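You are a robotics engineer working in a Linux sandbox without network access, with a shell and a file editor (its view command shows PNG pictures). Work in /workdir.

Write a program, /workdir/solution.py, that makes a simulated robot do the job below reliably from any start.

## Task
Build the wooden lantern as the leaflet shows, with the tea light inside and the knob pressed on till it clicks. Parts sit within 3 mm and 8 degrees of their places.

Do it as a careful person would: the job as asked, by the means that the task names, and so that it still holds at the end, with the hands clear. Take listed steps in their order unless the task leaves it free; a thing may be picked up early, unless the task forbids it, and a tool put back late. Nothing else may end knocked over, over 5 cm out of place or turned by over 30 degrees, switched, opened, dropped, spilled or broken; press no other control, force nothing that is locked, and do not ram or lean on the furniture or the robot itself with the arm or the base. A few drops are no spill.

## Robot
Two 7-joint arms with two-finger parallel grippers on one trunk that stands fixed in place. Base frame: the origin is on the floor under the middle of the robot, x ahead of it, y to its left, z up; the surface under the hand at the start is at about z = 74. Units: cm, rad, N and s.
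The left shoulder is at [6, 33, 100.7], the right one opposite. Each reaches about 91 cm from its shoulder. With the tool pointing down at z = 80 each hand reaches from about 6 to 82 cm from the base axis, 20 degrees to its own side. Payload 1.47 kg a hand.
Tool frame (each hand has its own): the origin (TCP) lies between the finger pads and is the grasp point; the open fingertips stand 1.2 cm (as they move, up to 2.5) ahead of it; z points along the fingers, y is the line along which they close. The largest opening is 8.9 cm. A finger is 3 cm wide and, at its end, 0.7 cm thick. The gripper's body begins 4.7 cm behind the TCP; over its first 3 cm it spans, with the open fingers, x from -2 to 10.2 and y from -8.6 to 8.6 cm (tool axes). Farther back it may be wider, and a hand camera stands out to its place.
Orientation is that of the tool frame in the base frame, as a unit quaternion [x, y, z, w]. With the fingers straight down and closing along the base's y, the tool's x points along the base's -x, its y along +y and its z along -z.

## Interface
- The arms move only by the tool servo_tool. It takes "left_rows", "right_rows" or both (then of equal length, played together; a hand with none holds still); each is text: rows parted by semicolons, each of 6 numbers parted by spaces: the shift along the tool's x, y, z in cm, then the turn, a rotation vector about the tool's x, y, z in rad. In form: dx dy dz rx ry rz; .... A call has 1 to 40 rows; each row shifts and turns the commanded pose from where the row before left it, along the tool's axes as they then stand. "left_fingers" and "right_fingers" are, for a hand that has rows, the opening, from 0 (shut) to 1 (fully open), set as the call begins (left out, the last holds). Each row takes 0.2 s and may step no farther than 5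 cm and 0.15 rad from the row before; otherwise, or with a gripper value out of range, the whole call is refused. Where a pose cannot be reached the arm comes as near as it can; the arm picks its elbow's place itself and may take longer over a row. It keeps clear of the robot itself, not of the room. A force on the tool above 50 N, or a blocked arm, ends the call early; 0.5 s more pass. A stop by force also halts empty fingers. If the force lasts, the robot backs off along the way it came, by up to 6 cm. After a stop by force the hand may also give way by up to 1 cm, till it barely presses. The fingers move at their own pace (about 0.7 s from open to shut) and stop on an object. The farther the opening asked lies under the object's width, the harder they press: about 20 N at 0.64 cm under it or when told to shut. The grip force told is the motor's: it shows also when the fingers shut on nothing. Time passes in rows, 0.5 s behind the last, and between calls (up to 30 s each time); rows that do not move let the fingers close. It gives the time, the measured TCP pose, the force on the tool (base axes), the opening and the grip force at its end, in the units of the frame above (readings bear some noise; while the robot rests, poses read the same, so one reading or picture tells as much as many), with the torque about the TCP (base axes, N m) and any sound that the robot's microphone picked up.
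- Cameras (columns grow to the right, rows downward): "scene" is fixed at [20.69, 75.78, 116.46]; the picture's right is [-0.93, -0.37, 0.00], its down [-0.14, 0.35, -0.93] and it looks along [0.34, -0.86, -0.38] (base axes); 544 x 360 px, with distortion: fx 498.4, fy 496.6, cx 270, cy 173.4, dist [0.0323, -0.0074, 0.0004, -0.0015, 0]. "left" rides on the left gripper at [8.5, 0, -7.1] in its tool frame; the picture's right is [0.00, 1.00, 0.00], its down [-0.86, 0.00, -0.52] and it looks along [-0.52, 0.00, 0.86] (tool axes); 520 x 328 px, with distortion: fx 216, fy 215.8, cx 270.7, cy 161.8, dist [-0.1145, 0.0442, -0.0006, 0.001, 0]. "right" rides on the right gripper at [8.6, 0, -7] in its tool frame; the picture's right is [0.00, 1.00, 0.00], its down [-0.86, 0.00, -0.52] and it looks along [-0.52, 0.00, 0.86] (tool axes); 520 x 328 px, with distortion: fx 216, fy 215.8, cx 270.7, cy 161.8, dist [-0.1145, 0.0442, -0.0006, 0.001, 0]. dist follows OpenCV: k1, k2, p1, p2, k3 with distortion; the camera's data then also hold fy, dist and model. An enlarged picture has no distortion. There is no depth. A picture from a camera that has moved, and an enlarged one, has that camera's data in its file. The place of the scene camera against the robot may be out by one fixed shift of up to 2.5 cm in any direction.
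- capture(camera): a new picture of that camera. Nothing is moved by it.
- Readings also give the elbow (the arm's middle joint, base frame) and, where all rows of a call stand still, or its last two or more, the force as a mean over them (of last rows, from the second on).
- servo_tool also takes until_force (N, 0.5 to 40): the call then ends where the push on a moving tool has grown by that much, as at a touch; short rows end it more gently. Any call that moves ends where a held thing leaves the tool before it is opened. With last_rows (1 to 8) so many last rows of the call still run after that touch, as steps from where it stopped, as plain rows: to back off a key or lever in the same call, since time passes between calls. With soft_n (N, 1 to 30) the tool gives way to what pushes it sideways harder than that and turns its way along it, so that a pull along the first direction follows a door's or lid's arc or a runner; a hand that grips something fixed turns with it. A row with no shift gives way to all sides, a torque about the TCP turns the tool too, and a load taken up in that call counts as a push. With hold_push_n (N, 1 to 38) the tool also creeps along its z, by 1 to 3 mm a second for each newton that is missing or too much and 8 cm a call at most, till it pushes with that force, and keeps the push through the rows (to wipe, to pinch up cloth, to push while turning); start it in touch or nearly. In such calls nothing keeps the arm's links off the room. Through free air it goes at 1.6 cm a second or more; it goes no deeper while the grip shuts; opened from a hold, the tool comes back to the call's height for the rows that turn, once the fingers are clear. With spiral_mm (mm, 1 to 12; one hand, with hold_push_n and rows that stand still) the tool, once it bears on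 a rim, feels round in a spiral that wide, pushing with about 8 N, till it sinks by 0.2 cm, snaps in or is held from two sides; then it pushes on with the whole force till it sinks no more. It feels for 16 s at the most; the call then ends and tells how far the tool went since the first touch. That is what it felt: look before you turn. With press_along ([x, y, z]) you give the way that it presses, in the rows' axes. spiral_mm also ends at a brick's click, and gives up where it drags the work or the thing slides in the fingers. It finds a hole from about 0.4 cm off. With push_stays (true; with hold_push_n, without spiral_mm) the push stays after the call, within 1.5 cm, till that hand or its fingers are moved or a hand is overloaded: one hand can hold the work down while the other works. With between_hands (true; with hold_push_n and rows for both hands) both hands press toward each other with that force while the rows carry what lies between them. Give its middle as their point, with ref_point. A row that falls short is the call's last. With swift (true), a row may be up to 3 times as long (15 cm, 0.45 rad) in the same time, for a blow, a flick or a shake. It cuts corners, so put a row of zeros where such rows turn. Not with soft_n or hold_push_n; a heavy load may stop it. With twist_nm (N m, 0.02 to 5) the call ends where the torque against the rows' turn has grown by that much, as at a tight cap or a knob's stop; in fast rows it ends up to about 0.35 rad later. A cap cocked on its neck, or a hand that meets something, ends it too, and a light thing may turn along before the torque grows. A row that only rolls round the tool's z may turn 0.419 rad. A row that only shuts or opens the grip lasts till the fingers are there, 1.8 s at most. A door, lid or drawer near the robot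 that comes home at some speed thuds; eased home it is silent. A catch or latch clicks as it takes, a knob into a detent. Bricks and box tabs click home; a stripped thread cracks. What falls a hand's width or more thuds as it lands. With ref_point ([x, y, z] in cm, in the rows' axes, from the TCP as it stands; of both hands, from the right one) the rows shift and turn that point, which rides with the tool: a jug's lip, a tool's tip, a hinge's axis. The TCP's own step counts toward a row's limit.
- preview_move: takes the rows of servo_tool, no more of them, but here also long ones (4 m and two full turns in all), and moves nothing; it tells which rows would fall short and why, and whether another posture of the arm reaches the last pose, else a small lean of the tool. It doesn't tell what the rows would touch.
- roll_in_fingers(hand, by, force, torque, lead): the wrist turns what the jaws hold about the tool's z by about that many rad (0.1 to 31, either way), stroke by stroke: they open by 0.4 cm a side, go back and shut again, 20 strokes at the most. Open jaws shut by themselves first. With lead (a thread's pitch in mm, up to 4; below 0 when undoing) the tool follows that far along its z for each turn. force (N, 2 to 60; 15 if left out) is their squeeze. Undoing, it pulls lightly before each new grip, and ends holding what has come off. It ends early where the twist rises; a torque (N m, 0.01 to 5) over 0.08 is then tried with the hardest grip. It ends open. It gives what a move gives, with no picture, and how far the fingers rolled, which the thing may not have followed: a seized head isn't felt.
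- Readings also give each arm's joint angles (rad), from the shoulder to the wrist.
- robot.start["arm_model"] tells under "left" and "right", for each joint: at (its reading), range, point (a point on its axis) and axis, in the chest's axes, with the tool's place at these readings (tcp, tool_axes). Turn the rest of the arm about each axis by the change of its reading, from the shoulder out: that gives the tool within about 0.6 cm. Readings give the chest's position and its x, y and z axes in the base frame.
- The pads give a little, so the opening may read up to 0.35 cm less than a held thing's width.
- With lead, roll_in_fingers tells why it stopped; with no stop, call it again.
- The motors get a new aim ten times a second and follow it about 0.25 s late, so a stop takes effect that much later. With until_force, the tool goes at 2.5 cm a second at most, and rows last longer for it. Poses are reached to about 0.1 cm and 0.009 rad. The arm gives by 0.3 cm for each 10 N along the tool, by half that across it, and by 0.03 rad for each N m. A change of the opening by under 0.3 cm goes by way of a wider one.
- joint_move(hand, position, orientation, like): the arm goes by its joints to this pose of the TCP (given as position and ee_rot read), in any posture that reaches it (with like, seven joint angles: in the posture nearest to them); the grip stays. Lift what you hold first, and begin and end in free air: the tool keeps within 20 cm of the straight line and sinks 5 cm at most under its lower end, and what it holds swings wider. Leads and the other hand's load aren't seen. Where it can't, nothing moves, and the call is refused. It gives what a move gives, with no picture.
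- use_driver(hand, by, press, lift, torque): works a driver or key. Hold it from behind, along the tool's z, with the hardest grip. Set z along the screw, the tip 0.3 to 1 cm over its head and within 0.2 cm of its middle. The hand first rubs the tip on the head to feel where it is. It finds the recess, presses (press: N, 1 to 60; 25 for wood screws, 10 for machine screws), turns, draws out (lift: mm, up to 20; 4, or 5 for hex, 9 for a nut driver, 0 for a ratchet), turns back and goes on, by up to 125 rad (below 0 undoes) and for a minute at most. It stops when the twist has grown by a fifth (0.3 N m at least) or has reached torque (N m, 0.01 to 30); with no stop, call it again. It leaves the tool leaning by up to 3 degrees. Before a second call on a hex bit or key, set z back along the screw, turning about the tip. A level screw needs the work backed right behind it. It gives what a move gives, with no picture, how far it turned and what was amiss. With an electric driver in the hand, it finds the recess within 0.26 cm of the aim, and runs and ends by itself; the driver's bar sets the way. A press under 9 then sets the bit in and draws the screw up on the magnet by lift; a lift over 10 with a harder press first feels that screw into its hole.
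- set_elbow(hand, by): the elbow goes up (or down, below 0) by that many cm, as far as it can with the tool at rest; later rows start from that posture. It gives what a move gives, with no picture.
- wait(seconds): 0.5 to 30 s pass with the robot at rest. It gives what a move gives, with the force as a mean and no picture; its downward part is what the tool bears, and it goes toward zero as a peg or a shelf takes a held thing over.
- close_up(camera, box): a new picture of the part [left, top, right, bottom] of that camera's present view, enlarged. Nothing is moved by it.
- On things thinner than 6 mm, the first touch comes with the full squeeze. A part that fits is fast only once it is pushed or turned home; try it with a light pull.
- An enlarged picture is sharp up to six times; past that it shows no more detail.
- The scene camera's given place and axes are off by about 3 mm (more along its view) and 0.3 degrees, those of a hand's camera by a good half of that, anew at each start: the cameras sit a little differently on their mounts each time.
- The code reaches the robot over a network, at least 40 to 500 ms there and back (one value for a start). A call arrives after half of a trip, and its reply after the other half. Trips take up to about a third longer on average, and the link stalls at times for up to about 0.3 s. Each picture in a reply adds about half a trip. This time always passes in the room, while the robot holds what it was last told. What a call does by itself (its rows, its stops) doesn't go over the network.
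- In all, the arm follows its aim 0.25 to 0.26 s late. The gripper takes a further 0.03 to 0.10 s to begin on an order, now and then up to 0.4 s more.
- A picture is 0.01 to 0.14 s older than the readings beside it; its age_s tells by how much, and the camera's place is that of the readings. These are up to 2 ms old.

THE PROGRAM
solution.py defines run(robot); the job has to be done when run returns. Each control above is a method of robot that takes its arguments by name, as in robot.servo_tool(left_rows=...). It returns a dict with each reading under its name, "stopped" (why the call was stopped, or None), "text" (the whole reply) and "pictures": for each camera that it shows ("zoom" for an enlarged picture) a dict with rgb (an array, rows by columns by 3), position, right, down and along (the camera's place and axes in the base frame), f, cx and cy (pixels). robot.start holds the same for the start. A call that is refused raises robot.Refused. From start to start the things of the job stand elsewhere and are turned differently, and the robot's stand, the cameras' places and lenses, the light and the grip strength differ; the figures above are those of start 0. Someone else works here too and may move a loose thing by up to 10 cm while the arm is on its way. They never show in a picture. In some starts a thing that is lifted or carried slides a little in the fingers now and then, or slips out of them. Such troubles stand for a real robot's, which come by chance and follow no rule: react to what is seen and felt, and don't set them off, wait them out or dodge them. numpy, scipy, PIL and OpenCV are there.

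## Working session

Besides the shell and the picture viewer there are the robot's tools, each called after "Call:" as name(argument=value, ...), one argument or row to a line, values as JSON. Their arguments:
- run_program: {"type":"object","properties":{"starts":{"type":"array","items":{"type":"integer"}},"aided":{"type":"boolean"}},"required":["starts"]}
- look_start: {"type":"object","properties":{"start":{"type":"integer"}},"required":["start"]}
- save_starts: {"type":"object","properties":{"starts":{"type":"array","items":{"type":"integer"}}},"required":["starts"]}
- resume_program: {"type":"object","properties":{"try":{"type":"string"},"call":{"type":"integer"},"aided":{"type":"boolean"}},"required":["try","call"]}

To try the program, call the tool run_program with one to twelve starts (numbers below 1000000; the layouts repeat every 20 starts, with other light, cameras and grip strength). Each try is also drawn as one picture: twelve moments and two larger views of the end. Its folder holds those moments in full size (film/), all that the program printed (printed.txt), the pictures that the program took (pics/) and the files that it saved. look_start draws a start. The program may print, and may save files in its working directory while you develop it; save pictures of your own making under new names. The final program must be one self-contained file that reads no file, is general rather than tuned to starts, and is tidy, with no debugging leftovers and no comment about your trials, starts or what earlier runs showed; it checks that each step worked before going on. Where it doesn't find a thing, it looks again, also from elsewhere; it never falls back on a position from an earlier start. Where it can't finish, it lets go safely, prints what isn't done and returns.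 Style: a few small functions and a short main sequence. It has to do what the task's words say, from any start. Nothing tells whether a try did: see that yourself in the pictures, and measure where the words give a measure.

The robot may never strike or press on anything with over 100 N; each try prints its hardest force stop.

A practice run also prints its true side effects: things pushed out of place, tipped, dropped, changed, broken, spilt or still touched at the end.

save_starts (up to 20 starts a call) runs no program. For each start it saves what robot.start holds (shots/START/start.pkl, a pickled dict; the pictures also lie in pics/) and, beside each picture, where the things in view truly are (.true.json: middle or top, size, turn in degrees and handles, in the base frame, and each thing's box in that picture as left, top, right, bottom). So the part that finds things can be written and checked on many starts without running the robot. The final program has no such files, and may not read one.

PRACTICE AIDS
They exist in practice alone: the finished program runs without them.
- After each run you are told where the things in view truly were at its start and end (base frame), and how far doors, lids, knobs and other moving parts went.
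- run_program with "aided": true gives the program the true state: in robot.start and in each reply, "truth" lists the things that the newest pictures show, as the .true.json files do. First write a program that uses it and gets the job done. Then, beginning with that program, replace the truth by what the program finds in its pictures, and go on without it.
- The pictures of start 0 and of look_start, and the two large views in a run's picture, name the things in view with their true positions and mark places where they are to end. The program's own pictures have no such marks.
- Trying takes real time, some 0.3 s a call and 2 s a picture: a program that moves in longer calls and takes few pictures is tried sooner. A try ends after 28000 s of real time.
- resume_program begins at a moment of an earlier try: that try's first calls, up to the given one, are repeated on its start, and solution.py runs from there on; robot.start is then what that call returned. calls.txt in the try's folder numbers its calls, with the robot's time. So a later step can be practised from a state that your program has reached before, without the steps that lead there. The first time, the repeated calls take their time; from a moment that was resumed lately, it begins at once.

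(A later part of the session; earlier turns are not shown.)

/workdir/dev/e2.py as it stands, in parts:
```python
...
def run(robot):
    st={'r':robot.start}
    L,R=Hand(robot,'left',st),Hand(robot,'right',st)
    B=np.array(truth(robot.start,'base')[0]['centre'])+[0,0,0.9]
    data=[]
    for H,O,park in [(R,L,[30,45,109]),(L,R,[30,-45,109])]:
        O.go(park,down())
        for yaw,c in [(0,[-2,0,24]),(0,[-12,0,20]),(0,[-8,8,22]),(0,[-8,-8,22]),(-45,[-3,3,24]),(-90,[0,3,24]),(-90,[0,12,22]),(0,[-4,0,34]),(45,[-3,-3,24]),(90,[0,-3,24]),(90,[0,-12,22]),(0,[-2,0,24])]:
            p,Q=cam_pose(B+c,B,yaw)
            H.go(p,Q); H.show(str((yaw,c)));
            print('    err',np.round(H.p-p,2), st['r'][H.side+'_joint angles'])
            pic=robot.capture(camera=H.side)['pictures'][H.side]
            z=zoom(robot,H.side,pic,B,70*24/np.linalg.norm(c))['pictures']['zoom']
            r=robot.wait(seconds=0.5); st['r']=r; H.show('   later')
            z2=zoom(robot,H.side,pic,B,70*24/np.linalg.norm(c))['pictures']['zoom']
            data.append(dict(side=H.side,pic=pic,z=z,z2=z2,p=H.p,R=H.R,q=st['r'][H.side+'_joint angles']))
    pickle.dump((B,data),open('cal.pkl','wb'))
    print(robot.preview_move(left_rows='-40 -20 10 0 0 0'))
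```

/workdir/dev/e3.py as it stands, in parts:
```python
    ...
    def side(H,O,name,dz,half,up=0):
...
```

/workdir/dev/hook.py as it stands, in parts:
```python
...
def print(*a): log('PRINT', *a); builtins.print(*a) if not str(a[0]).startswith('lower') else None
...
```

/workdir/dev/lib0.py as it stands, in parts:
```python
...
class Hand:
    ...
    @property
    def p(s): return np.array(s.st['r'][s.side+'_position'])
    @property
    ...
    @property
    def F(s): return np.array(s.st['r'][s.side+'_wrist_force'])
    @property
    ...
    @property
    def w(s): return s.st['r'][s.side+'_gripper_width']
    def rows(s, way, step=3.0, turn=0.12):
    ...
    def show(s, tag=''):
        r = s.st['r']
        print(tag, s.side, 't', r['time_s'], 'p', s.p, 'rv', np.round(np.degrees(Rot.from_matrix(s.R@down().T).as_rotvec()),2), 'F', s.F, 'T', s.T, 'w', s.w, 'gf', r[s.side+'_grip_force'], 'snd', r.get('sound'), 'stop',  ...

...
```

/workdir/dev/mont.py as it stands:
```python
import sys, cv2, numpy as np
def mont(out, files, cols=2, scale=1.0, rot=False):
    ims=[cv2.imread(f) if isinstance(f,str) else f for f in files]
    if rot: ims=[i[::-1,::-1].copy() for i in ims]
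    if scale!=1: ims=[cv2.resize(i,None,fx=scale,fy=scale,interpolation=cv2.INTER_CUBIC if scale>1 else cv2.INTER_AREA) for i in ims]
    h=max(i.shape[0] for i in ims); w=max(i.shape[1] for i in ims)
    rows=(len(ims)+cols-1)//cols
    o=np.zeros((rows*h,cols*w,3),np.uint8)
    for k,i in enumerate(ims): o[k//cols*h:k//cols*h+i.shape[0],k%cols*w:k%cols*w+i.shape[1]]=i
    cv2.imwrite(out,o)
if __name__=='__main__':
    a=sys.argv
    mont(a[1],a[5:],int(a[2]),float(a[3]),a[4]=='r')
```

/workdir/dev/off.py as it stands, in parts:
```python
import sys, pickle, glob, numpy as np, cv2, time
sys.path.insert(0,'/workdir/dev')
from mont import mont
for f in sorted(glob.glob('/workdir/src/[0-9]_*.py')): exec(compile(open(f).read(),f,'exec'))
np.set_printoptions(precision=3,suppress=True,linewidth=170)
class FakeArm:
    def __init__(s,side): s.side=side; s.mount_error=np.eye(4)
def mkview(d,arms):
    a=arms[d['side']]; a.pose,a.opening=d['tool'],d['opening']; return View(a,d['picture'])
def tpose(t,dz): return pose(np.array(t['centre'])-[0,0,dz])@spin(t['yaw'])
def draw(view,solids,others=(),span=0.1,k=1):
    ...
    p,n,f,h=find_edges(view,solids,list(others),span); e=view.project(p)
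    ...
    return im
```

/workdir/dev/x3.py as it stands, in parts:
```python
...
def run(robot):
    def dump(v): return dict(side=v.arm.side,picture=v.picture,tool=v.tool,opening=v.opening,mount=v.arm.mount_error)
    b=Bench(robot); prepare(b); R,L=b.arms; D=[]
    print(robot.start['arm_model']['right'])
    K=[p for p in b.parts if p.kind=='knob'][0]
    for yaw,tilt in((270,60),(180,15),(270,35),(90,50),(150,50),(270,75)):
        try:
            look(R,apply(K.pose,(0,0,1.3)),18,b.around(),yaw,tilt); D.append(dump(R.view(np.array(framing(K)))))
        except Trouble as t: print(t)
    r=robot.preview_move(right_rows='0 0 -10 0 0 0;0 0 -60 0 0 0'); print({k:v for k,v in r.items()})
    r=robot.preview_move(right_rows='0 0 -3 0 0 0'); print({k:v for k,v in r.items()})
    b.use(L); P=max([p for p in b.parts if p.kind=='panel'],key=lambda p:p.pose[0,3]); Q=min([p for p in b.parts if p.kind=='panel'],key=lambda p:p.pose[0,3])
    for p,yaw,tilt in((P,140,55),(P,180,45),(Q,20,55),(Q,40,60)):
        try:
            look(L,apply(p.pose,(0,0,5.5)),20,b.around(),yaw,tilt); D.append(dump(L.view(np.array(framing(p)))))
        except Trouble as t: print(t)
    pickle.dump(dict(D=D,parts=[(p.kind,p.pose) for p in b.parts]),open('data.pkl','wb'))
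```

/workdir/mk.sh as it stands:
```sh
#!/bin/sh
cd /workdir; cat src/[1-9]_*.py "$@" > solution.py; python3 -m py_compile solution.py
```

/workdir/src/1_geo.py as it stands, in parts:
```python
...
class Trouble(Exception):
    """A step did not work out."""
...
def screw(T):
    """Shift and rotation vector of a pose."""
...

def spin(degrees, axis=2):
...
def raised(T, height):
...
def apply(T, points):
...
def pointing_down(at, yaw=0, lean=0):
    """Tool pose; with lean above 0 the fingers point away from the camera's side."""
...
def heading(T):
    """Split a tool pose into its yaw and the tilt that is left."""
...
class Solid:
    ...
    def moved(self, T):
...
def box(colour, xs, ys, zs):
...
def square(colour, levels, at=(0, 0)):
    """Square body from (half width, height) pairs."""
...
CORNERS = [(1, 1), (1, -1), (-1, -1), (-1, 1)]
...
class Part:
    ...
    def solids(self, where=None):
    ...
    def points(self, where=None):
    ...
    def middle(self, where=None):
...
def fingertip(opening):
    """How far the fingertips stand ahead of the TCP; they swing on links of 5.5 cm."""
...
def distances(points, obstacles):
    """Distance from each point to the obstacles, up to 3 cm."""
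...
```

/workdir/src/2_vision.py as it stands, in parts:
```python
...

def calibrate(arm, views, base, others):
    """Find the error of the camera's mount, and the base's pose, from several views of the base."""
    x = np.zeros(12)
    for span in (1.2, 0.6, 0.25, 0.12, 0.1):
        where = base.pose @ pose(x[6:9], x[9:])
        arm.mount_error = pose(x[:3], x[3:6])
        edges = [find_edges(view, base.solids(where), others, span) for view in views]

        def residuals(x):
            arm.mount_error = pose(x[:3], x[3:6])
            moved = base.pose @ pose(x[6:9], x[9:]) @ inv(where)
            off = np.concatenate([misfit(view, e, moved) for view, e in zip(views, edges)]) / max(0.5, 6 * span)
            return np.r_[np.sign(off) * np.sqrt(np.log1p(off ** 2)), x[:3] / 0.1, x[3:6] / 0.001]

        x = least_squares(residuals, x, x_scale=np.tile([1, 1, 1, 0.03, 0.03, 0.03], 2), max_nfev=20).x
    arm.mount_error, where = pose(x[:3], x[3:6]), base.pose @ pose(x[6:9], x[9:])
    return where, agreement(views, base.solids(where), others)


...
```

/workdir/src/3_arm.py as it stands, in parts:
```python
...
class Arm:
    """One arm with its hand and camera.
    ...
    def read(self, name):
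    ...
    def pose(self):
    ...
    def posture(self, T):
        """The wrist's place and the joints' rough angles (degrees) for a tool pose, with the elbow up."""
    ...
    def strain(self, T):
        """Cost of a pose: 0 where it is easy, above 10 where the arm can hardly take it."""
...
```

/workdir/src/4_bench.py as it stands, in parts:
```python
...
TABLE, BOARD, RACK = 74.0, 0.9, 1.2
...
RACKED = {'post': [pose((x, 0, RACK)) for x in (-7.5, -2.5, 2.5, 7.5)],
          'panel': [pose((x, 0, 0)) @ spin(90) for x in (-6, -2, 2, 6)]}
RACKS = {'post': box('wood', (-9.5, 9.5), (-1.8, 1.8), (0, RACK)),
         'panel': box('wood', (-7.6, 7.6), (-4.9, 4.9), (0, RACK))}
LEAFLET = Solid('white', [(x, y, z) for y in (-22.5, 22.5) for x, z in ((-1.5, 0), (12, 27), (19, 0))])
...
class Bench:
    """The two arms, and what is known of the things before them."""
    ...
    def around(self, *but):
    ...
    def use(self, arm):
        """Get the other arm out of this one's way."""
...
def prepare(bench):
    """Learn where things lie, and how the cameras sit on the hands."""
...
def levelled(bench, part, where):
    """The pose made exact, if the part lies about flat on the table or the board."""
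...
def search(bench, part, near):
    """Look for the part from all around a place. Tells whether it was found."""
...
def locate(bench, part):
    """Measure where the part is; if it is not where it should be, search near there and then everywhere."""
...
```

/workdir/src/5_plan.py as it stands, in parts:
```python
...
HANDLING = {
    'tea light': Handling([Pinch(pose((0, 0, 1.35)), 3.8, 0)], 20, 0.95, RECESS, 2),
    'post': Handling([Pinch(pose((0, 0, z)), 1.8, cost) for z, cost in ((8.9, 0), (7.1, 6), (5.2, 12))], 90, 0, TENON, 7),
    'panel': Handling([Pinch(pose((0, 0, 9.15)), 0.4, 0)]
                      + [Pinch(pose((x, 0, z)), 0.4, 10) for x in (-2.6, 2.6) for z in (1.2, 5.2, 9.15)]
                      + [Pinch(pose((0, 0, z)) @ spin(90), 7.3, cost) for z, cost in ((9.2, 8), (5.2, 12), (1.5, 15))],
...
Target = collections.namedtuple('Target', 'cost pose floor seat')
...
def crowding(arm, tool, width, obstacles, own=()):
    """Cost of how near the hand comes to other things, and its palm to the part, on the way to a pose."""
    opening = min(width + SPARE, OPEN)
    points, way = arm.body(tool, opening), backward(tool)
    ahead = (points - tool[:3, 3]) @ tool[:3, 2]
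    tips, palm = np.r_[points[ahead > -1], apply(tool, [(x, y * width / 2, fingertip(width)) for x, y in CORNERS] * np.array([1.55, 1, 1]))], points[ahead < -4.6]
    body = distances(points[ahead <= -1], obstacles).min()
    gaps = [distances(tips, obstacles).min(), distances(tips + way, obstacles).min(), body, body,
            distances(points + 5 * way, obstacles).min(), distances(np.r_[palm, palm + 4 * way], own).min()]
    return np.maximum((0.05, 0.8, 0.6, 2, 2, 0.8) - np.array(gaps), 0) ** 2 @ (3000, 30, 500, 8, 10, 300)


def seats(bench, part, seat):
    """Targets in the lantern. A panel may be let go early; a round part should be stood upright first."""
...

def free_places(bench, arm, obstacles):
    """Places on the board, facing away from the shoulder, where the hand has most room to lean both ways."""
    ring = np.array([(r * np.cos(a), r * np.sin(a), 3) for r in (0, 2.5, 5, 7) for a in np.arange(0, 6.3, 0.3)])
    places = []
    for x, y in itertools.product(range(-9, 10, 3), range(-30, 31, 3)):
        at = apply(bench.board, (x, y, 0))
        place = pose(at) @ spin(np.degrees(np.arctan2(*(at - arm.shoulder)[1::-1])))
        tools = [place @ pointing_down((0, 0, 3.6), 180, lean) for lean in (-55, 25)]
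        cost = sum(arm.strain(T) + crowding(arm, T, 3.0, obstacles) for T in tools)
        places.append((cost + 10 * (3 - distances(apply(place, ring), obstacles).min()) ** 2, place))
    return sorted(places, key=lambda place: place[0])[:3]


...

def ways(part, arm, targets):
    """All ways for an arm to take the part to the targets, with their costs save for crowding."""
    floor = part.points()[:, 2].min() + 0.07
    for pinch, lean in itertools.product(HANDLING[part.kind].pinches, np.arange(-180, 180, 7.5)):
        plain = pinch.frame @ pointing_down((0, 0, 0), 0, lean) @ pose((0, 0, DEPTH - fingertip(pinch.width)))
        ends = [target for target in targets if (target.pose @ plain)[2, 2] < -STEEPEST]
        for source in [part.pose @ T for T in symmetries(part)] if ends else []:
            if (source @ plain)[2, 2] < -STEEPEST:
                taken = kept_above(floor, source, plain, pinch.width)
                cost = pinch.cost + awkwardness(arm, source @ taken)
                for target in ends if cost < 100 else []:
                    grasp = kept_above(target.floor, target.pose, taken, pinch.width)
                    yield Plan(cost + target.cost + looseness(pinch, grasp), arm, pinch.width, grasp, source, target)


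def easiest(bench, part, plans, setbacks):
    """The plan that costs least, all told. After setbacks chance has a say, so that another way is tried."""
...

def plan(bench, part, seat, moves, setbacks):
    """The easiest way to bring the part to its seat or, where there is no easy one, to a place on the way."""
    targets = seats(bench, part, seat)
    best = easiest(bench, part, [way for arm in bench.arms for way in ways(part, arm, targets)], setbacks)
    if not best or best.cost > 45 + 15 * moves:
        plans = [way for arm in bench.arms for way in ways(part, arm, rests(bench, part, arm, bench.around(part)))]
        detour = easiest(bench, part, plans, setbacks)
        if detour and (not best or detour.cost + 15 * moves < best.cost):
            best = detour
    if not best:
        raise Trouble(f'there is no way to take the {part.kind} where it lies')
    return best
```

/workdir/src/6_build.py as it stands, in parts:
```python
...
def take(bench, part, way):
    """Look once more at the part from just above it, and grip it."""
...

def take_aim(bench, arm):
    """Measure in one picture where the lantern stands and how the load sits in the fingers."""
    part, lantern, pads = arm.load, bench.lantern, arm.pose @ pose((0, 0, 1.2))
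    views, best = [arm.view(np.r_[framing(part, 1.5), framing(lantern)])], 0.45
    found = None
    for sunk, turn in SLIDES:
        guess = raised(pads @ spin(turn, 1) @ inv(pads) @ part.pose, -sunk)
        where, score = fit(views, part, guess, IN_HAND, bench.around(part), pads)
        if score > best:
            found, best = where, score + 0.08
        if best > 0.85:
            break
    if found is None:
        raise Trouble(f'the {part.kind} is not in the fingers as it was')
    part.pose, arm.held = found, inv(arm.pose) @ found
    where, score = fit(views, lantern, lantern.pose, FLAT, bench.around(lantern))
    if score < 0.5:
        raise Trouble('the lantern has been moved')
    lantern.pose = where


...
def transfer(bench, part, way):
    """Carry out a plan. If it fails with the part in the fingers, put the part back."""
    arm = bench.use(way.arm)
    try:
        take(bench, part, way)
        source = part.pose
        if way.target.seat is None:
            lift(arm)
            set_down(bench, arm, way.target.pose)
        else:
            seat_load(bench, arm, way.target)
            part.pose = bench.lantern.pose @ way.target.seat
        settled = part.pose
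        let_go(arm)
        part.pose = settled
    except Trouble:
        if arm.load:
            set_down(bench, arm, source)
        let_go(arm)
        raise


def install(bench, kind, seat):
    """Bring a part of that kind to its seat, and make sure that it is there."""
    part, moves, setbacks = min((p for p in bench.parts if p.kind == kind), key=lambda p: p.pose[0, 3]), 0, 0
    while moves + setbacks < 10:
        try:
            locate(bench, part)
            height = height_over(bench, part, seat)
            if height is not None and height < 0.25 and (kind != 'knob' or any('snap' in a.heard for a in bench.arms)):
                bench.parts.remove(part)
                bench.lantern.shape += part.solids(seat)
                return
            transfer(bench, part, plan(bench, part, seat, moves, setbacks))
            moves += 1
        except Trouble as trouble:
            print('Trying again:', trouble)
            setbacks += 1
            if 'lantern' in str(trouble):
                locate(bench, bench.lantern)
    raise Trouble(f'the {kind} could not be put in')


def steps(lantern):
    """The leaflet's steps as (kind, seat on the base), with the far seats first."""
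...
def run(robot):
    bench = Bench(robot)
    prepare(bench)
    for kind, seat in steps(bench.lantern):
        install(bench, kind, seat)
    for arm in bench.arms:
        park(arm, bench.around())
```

```bash
cd /workdir; python3 - <<'E'
p='src/5_plan.py'; s=open(p).read()
a=s.index('def free_places('); b=s.index('def ways(')
s=s[:a]+'''def free_places(bench, part, arm, leans):
    """The places on the board, facing away from the shoulder, where the hand has most room for those leans."""
    obstacles = bench.around(part) + [square('', [(5.8, 0), (5.8, 18)]).moved(bench.lantern.pose)]
    radius, places = norm(part.points() - part.middle(), axis=1).max() + 1, []
    disc = [(r * np.cos(a), r * np.sin(a), 3) for r in np.linspace(0, radius, 4) for a in np.arange(0, 6.3, 0.3)]
    for x, y in itertools.product(range(-9, 10, 3), range(-30, 31, 3)):
        at = apply(bench.board, (x, y, 0))
        place = pose(at) @ spin(np.degrees(np.arctan2(*(at - arm.shoulder)[1::-1])))
        tools = [place @ pointing_down((0, 0, 3.6), 180, lean) for lean in leans]
        cost = sum(arm.strain(T) + crowding(arm, T, 3.0, obstacles) for T in tools) + norm(at - part.middle()) / 20
        places.append((cost + 20 * (3 - distances(apply(place, disc), obstacles).min()) ** 2, place))
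    return sorted(places, key=lambda place: place[0])[:3]


def rests(bench, part, arm):
    """Targets on the board from which the part is easier to take: upright, or lying with its top toward the arm."""
    options = []
    if part.kind not in ('post', 'panel'):
        options.append(([spin(yaw) for yaw in range(0, 360, 30)], (0,) if part.pose[2, 2] > 0.8 else (0, 30)))
    if part.kind not in ('frame', 'roof'):
        options.append(([spin(-90, 1) @ spin(yaw) for yaw in range(0, 360, 90)], (-55, 25)))
    targets = []
    for rank, (turns, leans) in enumerate(options):
        for (cost, place), turn in itertools.product(free_places(bench, part, arm, leans), turns):
            where = place @ pose((*-part.middle(turn)[:2], 0.15 - part.points(turn)[:, 2].min())) @ turn
            floor = place[2, 3] + 0.1 + HANDLING[part.kind].floor * (turn[2, 2] > 0.5)
            targets.append(Target(45 + 40 * rank + cost / 2, where, floor, None))
    return targets


'''+s[b:]
a=s.index('def plan(')
s=s[:a]+'''def detour(bench, part, setbacks):
    return easiest(bench, part, [way for arm in bench.arms for way in ways(part, arm, rests(bench, part, arm))], setbacks)


def plan(bench, part, seat, moves, setbacks):
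    """The easiest way to bring the part to its seat or, where there is no easy one, to a place on the way."""
    targets = seats(bench, part, seat)
    best = easiest(bench, part, [way for arm in bench.arms for way in ways(part, arm, targets)], setbacks)
    if not best or best.cost > 45 + 15 * moves:
        other = detour(bench, part, setbacks)
        if other and (not best or other.cost + 15 * moves < best.cost):
            return other
    return best
'''
a=s.index("    tips, palm = np.r_"); b=s.index("    body = distances")
s=s[:a]+"""    shut = apply(tool, [(1.55 * x, y * width / 2, fingertip(width)) for x, y in CORNERS])
    tips, palm = np.r_[points[ahead > -1], shut], points[ahead < -4.6]
"""+s[b:]
open(p,'w').write(s)
p='src/6_build.py'; s=open(p).read()
s=s.replace('''    arm = bench.use(way.arm)
    try:
        take(''','''    if not way:
        raise Trouble(f'there is no way to take the {part.kind} where it lies')
    arm = bench.use(way.arm)
    try:
        take(''')
s=s.replace('''def install(''','''def make_room(bench):
    """Set the knob aside while it is easy to reach, if the lantern is going to stand in the way of it."""
    knob = next(part for part in bench.parts if part.kind == 'knob')
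    for setbacks in range(4):
        try:
            locate(bench, knob)
            if norm(knob.middle() - bench.lantern.middle()) > 14:
                return
            transfer(bench, knob, detour(bench, knob, setbacks))
        except Trouble as trouble:
            print('Trying again:', trouble)


def install(''').replace("    prepare(bench)\n","    prepare(bench)\n    make_room(bench)\n")
open(p,'w').write(s)
E
cat > dev/t10.py <<'E'
from off import *
import json
def truth(n):
    T={}
    for f in glob.glob(f'/workdir/shots/{n}/pics/*.true.json')+glob.glob(f'/workdir/shots/{n+20}/pics/*.true.json'):
        d=json.load(open(f)); d=d if isinstance(d,list) else d.get('things',d)
        for t in d: T[t['name']]=t
    return T
def bench(n):
    class R: start=pickle.load(open(f'/workdir/shots/{n}/start.pkl','rb'))
    b=Bench(R); T=truth(n); g=lambda k:[t for nm,t in T.items() if k in nm]
    bx,by,_=g('base')[0]['centre']
    for kind,y in(('panel',17.5),('post',29.5)):
        w=pose((bx,by+y,74.9)); b.parts+=[Part(kind,w@X) for X in RACKED[kind]]; b.fixtures.append(RACKS[kind].moved(w))
    b.board=pose((bx-4,by,74.9)); b.fixtures.append(box('',(-15,15),(-36,36),(-BOARD,0)).moved(b.board))
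    L=g('leaflet'); c,yaw=(L[0]['centre'],L[0]['yaw']) if L else ((bx+26,by-3,0),-90)
    b.fixtures.append(LEAFLET.moved(pose((c[0],c[1],74))@spin(yaw+90)@pose((-7.7,0,0))))
    for kind in('base','roof','frame','tea light','knob'):
        t=g(kind)[0]; p=Part(kind,np.eye(4)); p.pose=pose(t['centre'])@spin(t['yaw'])@spin(t['tilt'],0)@pose(-p.centre); p.pose=levelled(b,p,p.pose); b.parts.append(p)
    b.lantern=b.parts[8]; return b
def desc(b,part,w):
    if not w: return f'{part.kind} NONE'
    P = w.source @ w.grasp; Q = w.target.pose @ w.grasp; b.arm=w.arm
    f=lambda T: f"{T[:3,3].round().astype(int)} yaw {heading(T)[0]:.0f} lean {-np.degrees(heading(T)[1][1]):.0f} {np.round(w.arm.posture(T)[1:]).astype(int)}"
    return f"{part.kind} {w.arm.side[0]} w{w.width} cost {w.cost:.0f} {'seat' if w.target.seat is not None else 'rest'} pick {f(P)} put {f(Q)}"
def solve(b,part,seat,verbose=False):
    for moves in range(5):
        t=time.time(); w=plan(b,part,seat,moves,0); d=desc(b,part,w)
        if verbose or not w or w.cost>22: print('  ',d,f'{time.time()-t:.0f}s')
        if not w or w.target.seat is not None: break
        part.pose=levelled(b,part,w.target.pose)
if __name__=='__main__':
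  for n in map(int,sys.argv[1:]):
    b=bench(n); print('layout',n); k=b.parts[-1]
    if norm(k.middle()-b.lantern.middle())<14: w=detour(b,k,0); print('   aside',desc(b,k,w)); k.pose=raised(w.target.pose,-.15)
    for kind,seat in steps(b.lantern):
        part = min((p for p in b.parts if p.kind == kind), key=lambda p: p.pose[0, 3])
        solve(b,part,seat)
        b.parts.remove(part); b.lantern.shape+=part.solids(seat)
E
cd dev; (python3 t10.py 0 1 2 3 4 5 6 7 8 9 > /tmp/a.txt 2>&1 & python3 t10.py 10 11 12 13 14 15 16 17 18 19 > /tmp/b.txt 2>&1; wait); cat /tmp/a.txt /tmp/b.txt
```

```text
layout 0
   aside knob r w2.48 cost 53 rest pick [62  2 77] yaw 174 lean -15 [ 54  34  11  35 -51] put [ 55 -24  78] yaw 191 lean -15 [36 11  0 12  0]
layout 1
layout 2
layout 3
layout 4
layout 5
layout 6
layout 7
layout 8
layout 9
layout 10
   aside knob r w2.48 cost 50 rest pick [75  0 78] yaw 212 lean -22 [61 25  3 33 10] put [ 70 -24  78] yaw 188 lean -22 [48  8  0 13  0]
layout 11
layout 12
   aside knob r w2.48 cost 45 rest pick [ 58 -13  78] yaw 183 lean 0 [ 48  21   0  41 -18] put [ 56 -16  78] yaw 198 lean 0 [45 18  0 38  0]
layout 13
layout 14
   knob r w2.48 cost 104 rest pick [ 64 -38  77] yaw 183 lean -60 [ 38 -10  10 -59   0] put [ 56 -42  78] yaw 170 lean 30 [ 57 -10   0  84   0] 3s
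   knob r w2.48 cost 59 rest pick [ 53 -41  78] yaw 170 lean -60 [ 29 -10   0 -75   0] put [ 53 -42  78] yaw 170 lean 30 [ 54 -10   0  80   0] 4s
layout 15
   panel l w0.4 cost 24 seat pick [59 15 85] yaw 270 lean -30 [ 54 -29  21  73 130] put [69 -1 90] yaw 90 lean -30 [ 60 -21  24  60 -83] 3s
   knob r w2.48 cost 105 rest pick [ 72 -42  77] yaw 198 lean -60 [ 50 -23  38 -46 -14] put [ 62 -31  78] yaw 182 lean 30 [62  2  0 94  0] 3s
   knob r w2.48 cost 58 rest pick [ 59 -32  78] yaw 182 lean -60 [ 33   2   0 -66   0] put [ 59 -31  78] yaw 182 lean 30 [59  2  0 88  0] 4s
layout 16
   tea light r w3.8 cost 26 seat pick [62  1 78] yaw 166 lean -23 [ 52  35  22  31 -71] put [50 -2 79] yaw 210 lean 0 [47 36  0 42 -6] 0s
layout 17
   aside knob r w2.48 cost 48 rest pick [74 -2 78] yaw 207 lean -15 [61 24  1 44  3] put [ 55 -22  78] yaw 193 lean -15 [36 13  0 12  0]
layout 18
layout 19
```

```bash
cd /workdir; cat > dev/hook.py <<'E'


# ======== dev hooks
import builtins, pickle, time, traceback, sys
np.set_printoptions(precision=2, suppress=True, linewidth=200)
_trace = open('trace.txt', 'w'); _log = open('log.txt', 'w'); _G = dict(t=0, truth={}, n=0, t0=time.time())
def log(*a): builtins.print(f"[{_G['t']:.0f}]", *a, file=_log, flush=True)
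def print(*a): log('PRINT', *a); builtins.print(*[str(x)[:90] for x in a])
class _Robot:
    def __init__(s, r): s.r = r; s.start = r.start; s.Refused = r.Refused
    def __getattr__(s, name):
        def call(**k):
            try: r = getattr(s.r, name)(**k)
            except s.Refused as e: log('  REFUSED', name, str(e)[:300]); raise
            _G['n'] += 1; _G['t'] = r.get('time_s', _G['t'])
            if r.get('truth'): _G['truth'] = r['truth']
            f = sys._getframe(1); names = []
            while f and len(names) < 3:
                if f.f_code.co_name not in ('call', 'play', 'move', 'glide', '_play'): names.append(f.f_code.co_name)
                f = f.f_back
            h = k.get('hand') or ('left' if 'left_rows' in k else 'right' if 'right_rows' in k else None)
            if r.get('stopped'): log('  stop', _G['n'], '/'.join(names), r[h + '_position'], r[h + '_wrist_force'], r['stopped'][:150])
            if h: builtins.print(_G['n'], _G['t'], name[:5], h[0], '/'.join(names), r[h + '_position'], 'F', r[h + '_wrist_force'], 'w', r[h + '_gripper_width'], r[h + '_grip_force'], 'q', np.array(r[h + '_joint angles']), 'e', np.array(r[h + '_elbow']).round(), file=_trace, flush=True)
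            if r.get('heard'): log('  SOUND', r['heard'], _G['n'], '/'.join(names))
            return r
        return call
_fits = open('fits.pkl', 'wb')
def _dump(v):
    p = dict(v.picture); p['rgb'] = cv2.imencode('.jpg', p['rgb'], [1, 95, cv2.IMWRITE_JPEG_SAMPLING_FACTOR, cv2.IMWRITE_JPEG_SAMPLING_FACTOR_444])[1]
    return dict(side=v.arm.side, picture=p, tool=v.arm.pose, hand=_raw(v.hand), mount=v.arm.mount_error)
def _raw(ss): return [(s.colour, s.points.astype(np.float32), s.planes.astype(np.float32)) for s in ss]
def _near(part, where):
    T = [t for t in _G['truth'] if part.kind in t['name'] and 'centre' in t]
    if not T: return T, ''
    c = apply(where, part.centre); t = min(T, key=lambda t: norm(c - t['centre']))
    return T, f"err {c - t['centre']} tyaw {t['yaw']} ttilt {t['tilt']}"
_fit = fit; _pend = []
def _flush():
    if not _pend: return
    name, n, views, part, guess, slack, others, a, k, where, score = max(_pend, key=lambda p: p[-1] + 0.08 * (p is _pend[0] and p[0] == 'take_aim'))
    first = _pend[0]; d = np.r_[part.middle(where) - part.middle(first[4]), screw(where @ inv(first[4]))[3:]]; _G['f'] = _G.get('f', -1) + 1; T, e = _near(part, where)
    log(f" fit#{_G['f']} call {n} {name} {part.kind[:5].strip()} {views[-1].arm.side[0]} s={score:.2f} d={d[:3]} {np.degrees(d[3:]).round(1)} at {part.middle(where)} tilt {np.degrees(np.arccos(np.clip(where[2, 2], -1, 1))):.0f} {e}" + (f' of {len(_pend)} first {first[-1]:.2f}' if len(_pend) > 1 else ''))
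    pickle.dump(dict(name=name, kind=part.kind, views=[_dump(v) for v in views], shape=_raw(part.shape), guess=first[4], slack=slack, others=_raw(others), where=where, truth=T, a=a, k=k), _fits); _fits.flush(); _pend.clear()
def fit(views, part, guess, slack, others, *a, **k):
    if _pend and (_pend[0][2] is not views or _pend[0][3] is not part): _flush()
    where, score = _fit(views, part, guess, slack, others, *a, **k); f = sys._getframe(1)
    while f.f_code.co_name[0] == '<': f = f.f_back
    _pend.append((f.f_code.co_name, _G['n'], views, part, guess, slack, others, a, k, where, score))
    return where, score
_call = Arm.call
def _armcall(self, *a, **k): _flush(); return _call(self, *a, **k)
_armcall.__code__ = _armcall.__code__.replace(co_name='call'); Arm.call = _armcall
_identify = identify
def identify(views, part, others, near):
    t = time.process_time(); w, s = _identify(views, part, others, near); _flush()
    log(f'identify {part.kind} near {np.array(near)} s={s:.2f} at {part.middle(w)} z {w[:3, 2]} {_near(part, w)[1]} cpu {time.process_time() - t:.0f}'); return w, s
_transfer = transfer
def transfer(bench, part, w):
    _flush(); _G['bench'] = bench
    if w:
        f = lambda T: f"{T[:3, 3].round().astype(int)} yaw {heading(T)[0]:.0f} lean {-np.degrees(heading(T)[1][1]):.0f} {np.round(w.arm.posture(T)[1:]).astype(int)}"
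        log(f"plan {part.kind} {w.arm.side[0]} w{w.width} cost {w.cost:.0f} {'seat' if w.target.seat is not None else 'rest'} pick {f(w.source @ w.grasp)} put {f(w.target.pose @ w.grasp)} call {_G['n']}")
    pickle.dump(dict(n=_G['n'], fixtures=_raw(bench.fixtures), board=bench.board, parts=[(p.kind, p.pose, _raw(p.shape) if p is bench.lantern else None) for p in bench.parts], index=bench.parts.index(part), mounts=[a.mount_error for a in bench.arms]), _states); _states.flush()
    return _transfer(bench, part, w)
_states = open('states.pkl', 'wb')
_calibrate = calibrate
def calibrate(arm, *a):
    r = _calibrate(arm, *a); log('calibrate', arm.side, r[0][:3, 3], round(r[1], 2), screw(arm.mount_error) * [1, 1, 1, 57, 57, 57]); return r
_run = run
def run(robot):
    try: _run(_Robot(robot))
    except Exception: _flush(); log(traceback.format_exc()[-900:]); builtins.print(traceback.format_exc()[-200:])
    _flush(); log('end real', round(time.time() - _G['t0']), 'cpu', round(time.process_time()))
E
cat > dev/sum.py <<'E'
import sys,re,glob,numpy as np
for d in sys.argv[1:]:
    print('==',d.split('/')[-1])
    for l in open(d+'/log.txt'):
        l=l.rstrip(); show=False
        m=re.search(r'call \d+ (\w+) (\w+) . s=([\d.]+) d=\[(.*?)\] \[(.*?)\]',l)
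        if m:
            sc=float(m[3]); dd=np.array(m[4].split(),float); rr=np.array(m[5].split(),float)
            if m[1] in('find_rack','identify') or (m[1]=='examine' and m[2]=='base'): continue
            show=sc<0.62 or (m[1] in('take_aim','take') and (abs(dd).max()>(0.45 if m[2]=='base' else 0.25) or abs(rr).max()>2.5)) or (m[1]=='examine' and abs(dd).max()>1.5)
        elif 'plan ' in l: show=float(re.search(r'cost ([\d.]+)',l)[1])>30
        elif 'calibrate' in l: show=float(re.search(r'\] ([\d.]+) \[',l)[1])<0.7
        elif l.startswith('['): show=not re.search('snap',l) and not re.search(r'stop \d+ (enter|press_home|lower)',l)
        elif 'rror' in l or 'Trouble' in l: show=True
        if show: print(re.sub(r' +',' ',l).replace('[ ','[').replace('; the commanded pose',' |').split(' |')[0].replace('the force on the tool changed by as much as was asked','FORCE').replace('stopped in row','row')[:185])
E
./mk.sh dev/hook.py
```

```text
(no output)
```

Call:
run_program(
  starts=[14,16,17,2],
  aided=true,
)

```text
start 14: the program ran to its end; ended at 928 s after 514 calls; force stops 0; side effects: none; picture: runs/015_start14/film.png
truly, at the start (base frame, cm): battery tea light middle [32.0, -4.1, 76.8], turned -140.0 degrees; lantern post middle [42.5, 18.0, 81.3], turned -90.0 degrees; lantern post middle [47.5, 18.0, 81.3], turned -90.0 degrees; lantern post middle [52.5, 18.0, 81.3], turned -90.0 degrees; lantern post middle [57.5, 18.0, 81.3], turned -90.0 degrees; lantern panel middle [44.0, 6.0, 80.1], turned -90.0 degrees; lantern panel middle [48.0, 6.0, 80.1], turned -90.0 degrees; lantern panel middle [52.0, 6.0, 80.1], turned -90.0 degrees; lantern panel middle [56.0, 6.0, 80.1], turned -90.0 degrees; lantern frame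 middle [53.5, -27.5, 75.5], turned -86.0 degrees; lantern roof middle [37.0, -25.3, 78.0], turned 18.0 degrees; lantern knob middle [66.1, -37.7, 75.3], turned 13.0 degrees; lantern base middle [50.0, -11.5, 75.8], turned -90.0 degrees; lantern project board middle [46.0, -11.5, 75.1], turned -90.0 degrees; lantern leaflet middle [77.2, -21.6, 87.3], turned -88.0 degrees; blue sock middle [69.9, 34.5, 74.4], its own corners (two of the hem, then the upper outer ends) [[55.8, 38.2, 74.5], [69.1, 27.9, 74.5], [85.1, 35.2, 74.6], [82.4, 40.2, 74.7]], the middle of its top edge [67.1, 35.0, 74.1], 100% lying open
truly, at the end (base frame, cm): battery tea light middle [50.1, -11.5, 78.0], turned -166.0 degrees; lantern post middle [54.3, -15.6, 81.9], turned -180.0 degrees; lantern post middle [54.3, -7.2, 81.9], turned -90.0 degrees; lantern post middle [45.9, -15.7, 81.9], turned -180.0 degrees; lantern post middle [45.9, -7.3, 81.9], turned 180.0 degrees; lantern panel middle [54.3, -11.5, 81.9], turned -90.0 degrees; lantern panel middle [50.2, -15.6, 81.9], turned -180.0 degrees; lantern panel middle [50.1, -7.3, 81.9], turned 0.0 degrees; lantern panel middle [45.9, -11.5, 81.9], turned -90.0 degrees; lantern frame middle [50.1, -11.4, 87.8], turned -90.0 degrees; lantern roof middle [50.1, -11.4, 90.7], turned 0.0 degrees; lantern knob middle [50.1, -11.4, 94.1], turned 168.0 degrees
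Trying again: the roof slipped out of the fingers

start 16: the program ran to its end; ended at 880 s after 432 calls; force stops 0; side effects: none; picture: runs/015_start16/film.png
truly, at the start (base frame, cm): battery tea light middle [62.3, 0.4, 76.5], turned -104.0 degrees; lantern post middle [42.5, 28.0, 81.3], turned -90.0 degrees; lantern post middle [47.5, 28.0, 81.3], turned -90.0 degrees; lantern post middle [52.5, 28.0, 81.3], turned -90.0 degrees; lantern post middle [57.5, 28.0, 81.3], turned -90.0 degrees; lantern panel middle [44.0, 16.0, 80.1], turned -90.0 degrees; lantern panel middle [48.0, 16.0, 80.1], turned -90.0 degrees; lantern panel middle [52.0, 16.0, 80.1], turned -90.0 degrees; lantern panel middle [56.0, 16.0, 80.1], turned -90.0 degrees; lantern frame middle [56.7, -20.1, 75.5], turned 10.0 degrees; lantern roof middle [38.6, -35.2, 78.0], turned 91.0 degrees; lantern knob middle [50.5, -31.2, 76.2], turned 46.0 degrees; lantern base middle [50.0, -1.5, 75.8], turned -90.0 degrees; lantern project board middle [46.0, -1.5, 75.1], turned -90.0 degrees; lantern leaflet middle [77.1, -3.1, 87.3], turned -92.0 degrees
truly, at the end (base frame, cm): battery tea light middle [49.9, -1.5, 78.0], turned -64.0 degrees; lantern post middle [54.1, -5.7, 81.9], turned -90.0 degrees; lantern post middle [54.0, 2.7, 81.9], turned -90.0 degrees; lantern post middle [45.7, -5.8, 81.9], turned -90.0 degrees; lantern post middle [45.6, 2.6, 81.9], turned -87.0 degrees; lantern panel middle [54.1, -1.6, 81.9], turned -90.0 degrees; lantern panel middle [49.9, -5.8, 81.9], turned 1.0 degrees; lantern panel middle [49.8, 2.7, 81.9], turned 0.0 degrees; lantern panel middle [45.7, -1.6, 81.9], turned -90.0 degrees; lantern frame middle [49.9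, -1.5, 87.8], turned 0.0 degrees; lantern roof middle [49.9, -1.5, 90.7], turned 91.0 degrees; lantern knob middle [49.9, -1.5, 94.1], turned 52.0 degrees
Trying again: the knob has been moved

start 17: the program ran to its end; ended at 963 s after 498 calls; force stops 0; side effects: none; picture: runs/015_start17/film.png
truly, at the start (base frame, cm): battery tea light middle [50.3, 10.1, 76.8], turned -6.0 degrees; lantern post middle [57.5, 23.0, 81.3], turned -90.0 degrees; lantern post middle [62.5, 23.0, 81.3], turned -90.0 degrees; lantern post middle [67.5, 23.0, 81.3], turned -90.0 degrees; lantern post middle [72.5, 23.0, 81.3], turned -90.0 degrees; lantern panel middle [59.0, 11.0, 80.1], turned -90.0 degrees; lantern panel middle [63.0, 11.0, 80.1], turned -90.0 degrees; lantern panel middle [67.0, 11.0, 80.1], turned -90.0 degrees; lantern panel middle [71.0, 11.0, 80.1], turned -90.0 degrees; lantern frame middle [68.5, -22.5, 75.5], turned -86.0 degrees; lantern roof middle [57.3, -37.7, 78.0], turned -50.0 degrees; lantern knob middle [74.6, -2.0, 76.2], turned 107.0 degrees; lantern project board middle [61.0, -6.5, 75.1], turned -90.0 degrees; lantern base middle [65.0, -6.5, 75.8], turned -90.0 degrees
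truly, at the end (base frame, cm): battery tea light middle [64.9, -6.6, 78.0], turned 12.0 degrees; lantern post middle [69.1, -10.9, 81.9], turned -92.0 degrees; lantern post middle [69.3, -2.5, 81.9], turned -92.0 degrees; lantern post middle [60.7, -10.7, 81.9], turned -92.0 degrees; lantern post middle [60.9, -2.3, 81.9], turned -92.0 degrees; lantern panel middle [69.2, -6.6, 81.9], turned -92.0 degrees; lantern panel middle [64.8, -10.8, 81.9], turned 178.0 degrees; lantern panel middle [65.2, -2.4, 81.9], turned 179.0 degrees; lantern panel middle [60.8, -6.5, 81.9], turned -92.0 degrees; lantern frame middle [65.0, -6.6, 87.8], turned -92.0 degrees; lantern roof middle [65.1, -6.5, 90.7], turned -2.0 degrees; lantern knob middle [65.1, -6.5, 94.1], turned 96.0 degrees

start 2: the program ran to its end; ended at 946 s after 474 calls; force stops 0; side effects: none; picture: runs/015_start2/film.png
truly, at the start (base frame, cm): battery tea light middle [28.2, -26.5, 76.8], turned 161.0 degrees; lantern post middle [37.5, 18.0, 81.3], turned -90.0 degrees; lantern post middle [42.5, 18.0, 81.3], turned -90.0 degrees; lantern post middle [47.5, 18.0, 81.3], turned -90.0 degrees; lantern post middle [52.5, 18.0, 81.3], turned -90.0 degrees; lantern panel middle [39.0, 6.0, 80.1], turned -90.0 degrees; lantern panel middle [43.0, 6.0, 80.1], turned -90.0 degrees; lantern panel middle [47.0, 6.0, 80.1], turned -90.0 degrees; lantern panel middle [51.0, 6.0, 80.1], turned -90.0 degrees; lantern frame middle [48.5, -27.5, 75.5], turned -86.0 degrees; lantern roof middle [44.2, -54.0, 77.1], turned -63.0 degrees; lantern knob middle [49.5, -38.9, 76.2], turned 100.0 degrees; lantern base middle [45.0, -11.5, 75.8], turned -90.0 degrees; lantern project board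 middle [41.0, -11.5, 75.1], turned -90.0 degrees; lantern leaflet middle [68.7, -3.9, 87.3], turned -88.0 degrees
truly, at the end (base frame, cm): battery tea light middle [45.1, -11.5, 78.0], turned -172.0 degrees; lantern post middle [49.3, -15.6, 81.9], turned 180.0 degrees; lantern post middle [49.3, -7.2, 81.9], turned -90.0 degrees; lantern post middle [40.9, -15.6, 81.9], turned -90.0 degrees; lantern post middle [40.9, -7.2, 81.9], turned -179.0 degrees; lantern panel middle [49.3, -11.4, 81.9], turned -90.0 degrees; lantern panel middle [45.2, -15.6, 81.9], turned -180.0 degrees; lantern panel middle [45.2, -7.2, 81.9], turned 180.0 degrees; lantern panel middle [41.0, -11.4, 81.9], turned -90.0 degrees; lantern frame middle [45.2, -11.4, 87.8], turned -90.0 degrees; lantern roof middle [45.2, -11.4, 90.7], turned 0.0 degrees; lantern knob middle [45.2, -11.4, 94.1], turned 120.0 degrees
```

```bash
cd /workdir; python3 dev/sum.py runs/015_start*
```

```text
== 015_start14
[115] fit#3 call 56 examine tea l r s=1.00 d=[-0.03 -0.15 -0.02] [0.4 0. 0.4] at [31.97 -4.15 76.83] tilt 0 err [-0.03 -0.05 0.03] tyaw -140.0 ttilt 0
[120] fit#4 call 59 take tea l r s=1.00 d=[0.01 0.03 -0.02] [0. 0. -0.1] at [31.99 -4.12 76.81] tilt 0 err [-0.01 -0.02 0.01] tyaw -140.0 ttilt 0
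[133] fit#5 call 68 take_aim tea l r s=0.96 d=[0.05 -0. -0.01] [0.5 -0.8 0. ] at [50.01 -11.55 80.47] tilt 1 err [0.01 -0.05 0.07] tyaw -165.0 ttilt 0
[150] fit#7 call 79 examine tea l r s=1.00 d=[0.05 0. 0.03] [0.6 0.3 -1. ] at [50.04 -11.53 78.04] tilt 1 err [0.04 -0.03 0.04] tyaw -166.0 ttilt 0
[716] stop 403 travel/enter/seat_load [37.18, -25.15, 96.33] [0.0, 0.0, -0.1] row 8 (right hand): the held thing left the tool
[719] PRINT Trying again: the roof slipped out of the fingers
[726] fit#71 call 409 examine roof r s=0.04 d=[-0.52 -0.45 0.11] [2.8 -5. -1.3] at [36.68 -25.59 93.27] tilt 6 err [0.38 -0.49 15.27] tyaw 16.0 ttilt 0
[742] identify roof near [37.2 -25.14 93.16] s=0.88 at [36.27 -25.12 78.02] z [-0. 0.01 1. ] err [-0.03 -0.02 0.02] tyaw 16.0 ttilt 0 cpu 2
[802] plan knob r w2.48 cost 104 rest pick [64 -37 77] yaw 173 lean -60 [38 -2 4 -59 0] put [54 -38 78] yaw 174 lean 30 [54 -6 0 80 0] call 454
[838] plan knob r w2.48 cost 62 rest pick [51 -38 78] yaw 176 lean -60 [27 -10 4 -79 2] put [54 -38 78] yaw 174 lean 30 [54 -6 0 80 0] call 471
[928] end real 867 cpu 73
== 015_start16
[124] fit#3 call 53 examine tea l r s=0.90 d=[0.35 -0.23 -0.33] [0.3 23. 0.4] at [62.15 0.37 76.52] tilt 23 err [-0.15 -0.03 0.02] tyaw -104.0 ttilt 23
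[124] plan tea light r w3.8 cost 34 seat pick [62 0 78] yaw 179 lean -22 [51 33 17 25 -52] put [49 -2 80] yaw 220 lean -45 [32 32 6 -36 -1] call 53
[129] fit#4 call 56 take tea l r s=1.00 d=[0.03 -0.02 0.03] [-0. -0. 0.4] at [62.18 0.35 76.55] tilt 23 err [-0.12 -0.05 0.05] tyaw -104.0 ttilt 23
[142] fit#5 call 63 take_aim tea l r s=0.99 d=[0. 0.07 0.01] [-0.1 0.1 0. ] at [49.96 -1.42 80.45] tilt 0 err [-0.04 -0.02 0.05] tyaw -64.0 ttilt 0
[175] fit#7 call 82 examine tea l r s=0.99 d=[0.05 0.02 -0.01] [-0.1 0.4 -0.1] at [49.96 -1.48 78.04] tilt 0 err [-0.14 0.02 0.04] tyaw -64.0 ttilt 0
[781] fit#71 call 389 take knob r s=0.00 d=[0. 0. 0.] [0. -0. 0.] at [50.42 -31.2 76.19] tilt 0 err [1.52 -5. -0.01] tyaw 39.0 ttilt 0
[785] PRINT Trying again: the knob has been moved
[793] fit#72 call 395 examine knob r s=0.00 d=[0. 0. 0.] [0. -0. 0.] at [50.42 -31.2 76.19] tilt 0 err [1.52 -5. -0.01] tyaw 39.0 ttilt 0 of 20 first 0.00
[812] identify knob near [50.42 -31.2 76.19] s=0.96 at [48.78 -26.23 76.14] z [-0. -0.02 -1. ] err [-0.12 -0.03 -0.06] tyaw 39.0 ttilt 0 cpu 4
[880] end real 816 cpu 61
== 015_start17
[104] plan knob r w2.48 cost 48 rest pick [74 -2 78] yaw 212 lean -15 [61 24 2 44 10] put [57 -21 78] yaw 193 lean -15 [39 13 0 14 0] call 51
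[157] fit#5 call 74 examine tea l l s=0.85 d=[-0.16 -0.13 -0.06] [0.7 1.1 -7.6] at [50.44 10.07 76.79] tilt 1 err [0.14 -0.03 -0.01] tyaw -6.0 ttilt 0
[163] fit#6 call 77 take tea l l s=0.84 d=[-0.01 -0. -0.04] [0. 0. -0.] at [50.43 10.07 76.8 ] tilt 0 err [0.13 -0.03 0. ] tyaw -6.0 ttilt 0
[179] fit#7 call 86 take_aim tea l l s=0.97 d=[0.07 -0. -0. ] [-0.1 -0.3 -0. ] at [65.02 -6.66 80.33] tilt 0 err [0.22 -0.16 0.03] tyaw 14.0 ttilt 1
[205] fit#9 call 100 examine tea l r s=0.99 d=[-0.31 -0.03 0.07] [1.1 0.3 -0.4] at [64.86 -6.59 78.05] tilt 1 err [-0.04 0.01 0.05] tyaw 14.0 ttilt 0
[379] fit#27 call 196 take_aim post l s=0.60 d=[0. -0.05 0.04] [0. -0.3 -0. ] at [60.82 -10.96 84.86] tilt 1 err [0.22 -0.06 -0.04] tyaw -91.0 ttilt 0 of 15 first 0.60
[486] fit#37 call 255 take_aim post l s=0.57 d=[0.11 -0.05 -0.12] [-0. 1.3 -0. ] at [60.74 -2.49 84.7 ] tilt 1 err [0.24 0.01 -0.2 ] tyaw -90.0 ttilt 0 of 15 first 0.57
[626] fit#49 call 327 take_aim panel l s=0.91 d=[0.32 -0.06 -0.01] [-0. -1.6 -0. ] at [65.08 -10.85 94.22] tilt 1 err [0.08 -0.05 -0.18] tyaw 179.0 ttilt 0
[963] end real 884 cpu 61
== 015_start2
[159] fit#3 call 67 examine tea l r s=1.00 d=[-0.35 -0.15 0. ] [0.3 -0.4 -2.2] at [28.25 -26.55 76.85] tilt 1 err [0.05 -0.05 0.05] tyaw 161.0 ttilt 0
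[163] fit#4 call 70 take tea l r s=0.97 d=[0.01 0.01 -0.01] [-0. -0. 0.6] at [28.25 -26.54 76.84] tilt 0 err [0.05 -0.04 0.04] tyaw 161.0 ttilt 0
[176] fit#5 call 77 take_aim tea l r s=0.98 d=[-0.04 -0.08 0.04] [0.5 -0.6 0. ] at [44.98 -11.63 80.42] tilt 1 err [0.08 -0.03 0.02] tyaw -172.0 ttilt 1
[195] fit#7 call 88 examine tea l r s=1.00 d=[0.01 -0.03 0.06] [0.1 0. 0.5] at [45.05 -11.59 78.07] tilt 0 err [0.05 -0.09 0.07] tyaw -172.0 ttilt 0
[946] end real 849 cpu 54
```

View /workdir/runs/015_start14/film.png

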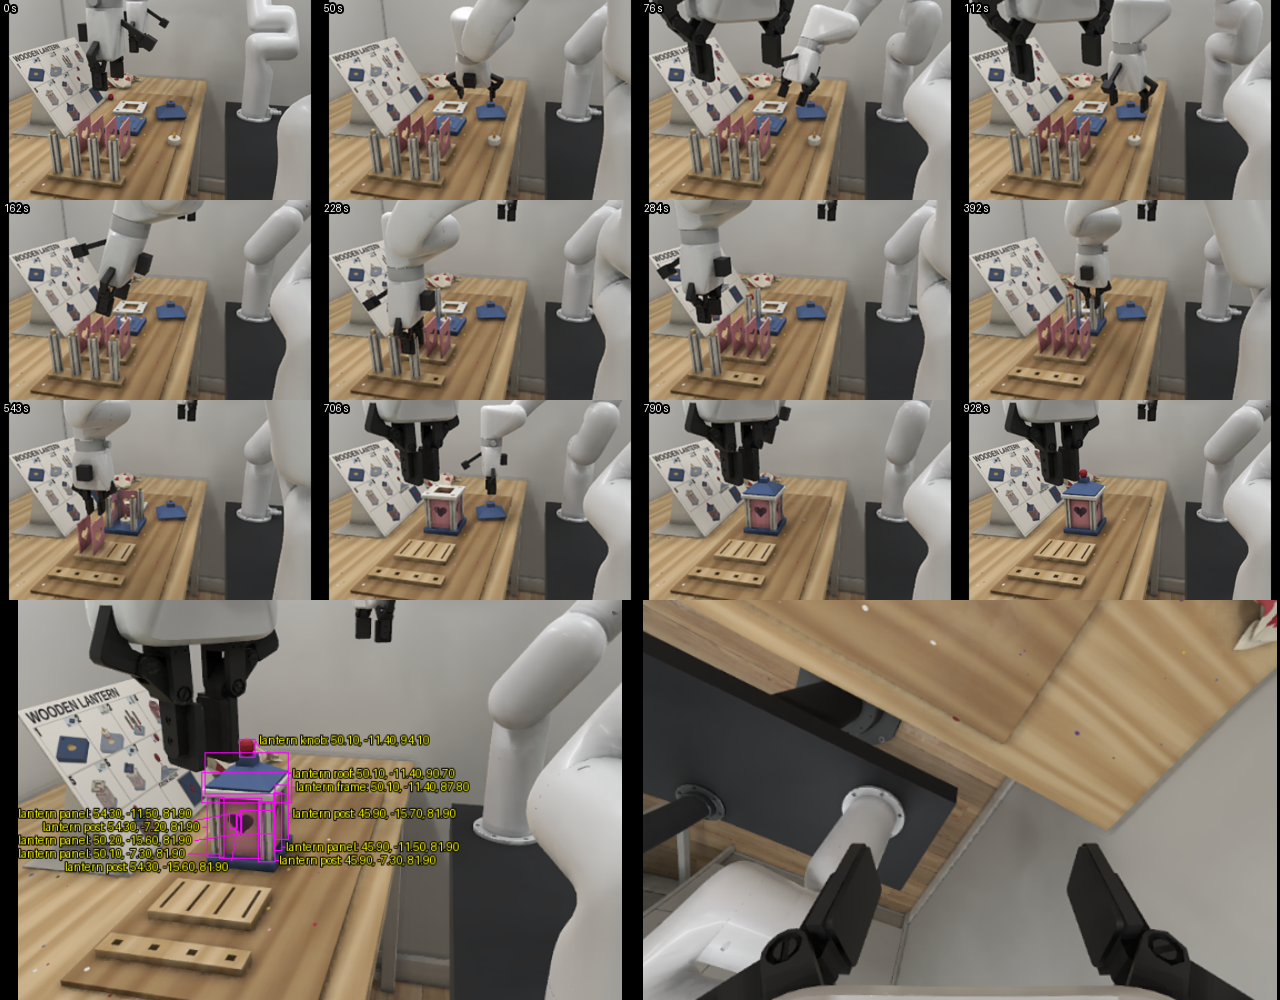

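```bash
cd /workdir; sed -i 's/part.kind\[:5\].strip()/part.kind.split()[0]/' dev/hook.py; ./mk.sh dev/hook.py
```

```text
(no output)
```

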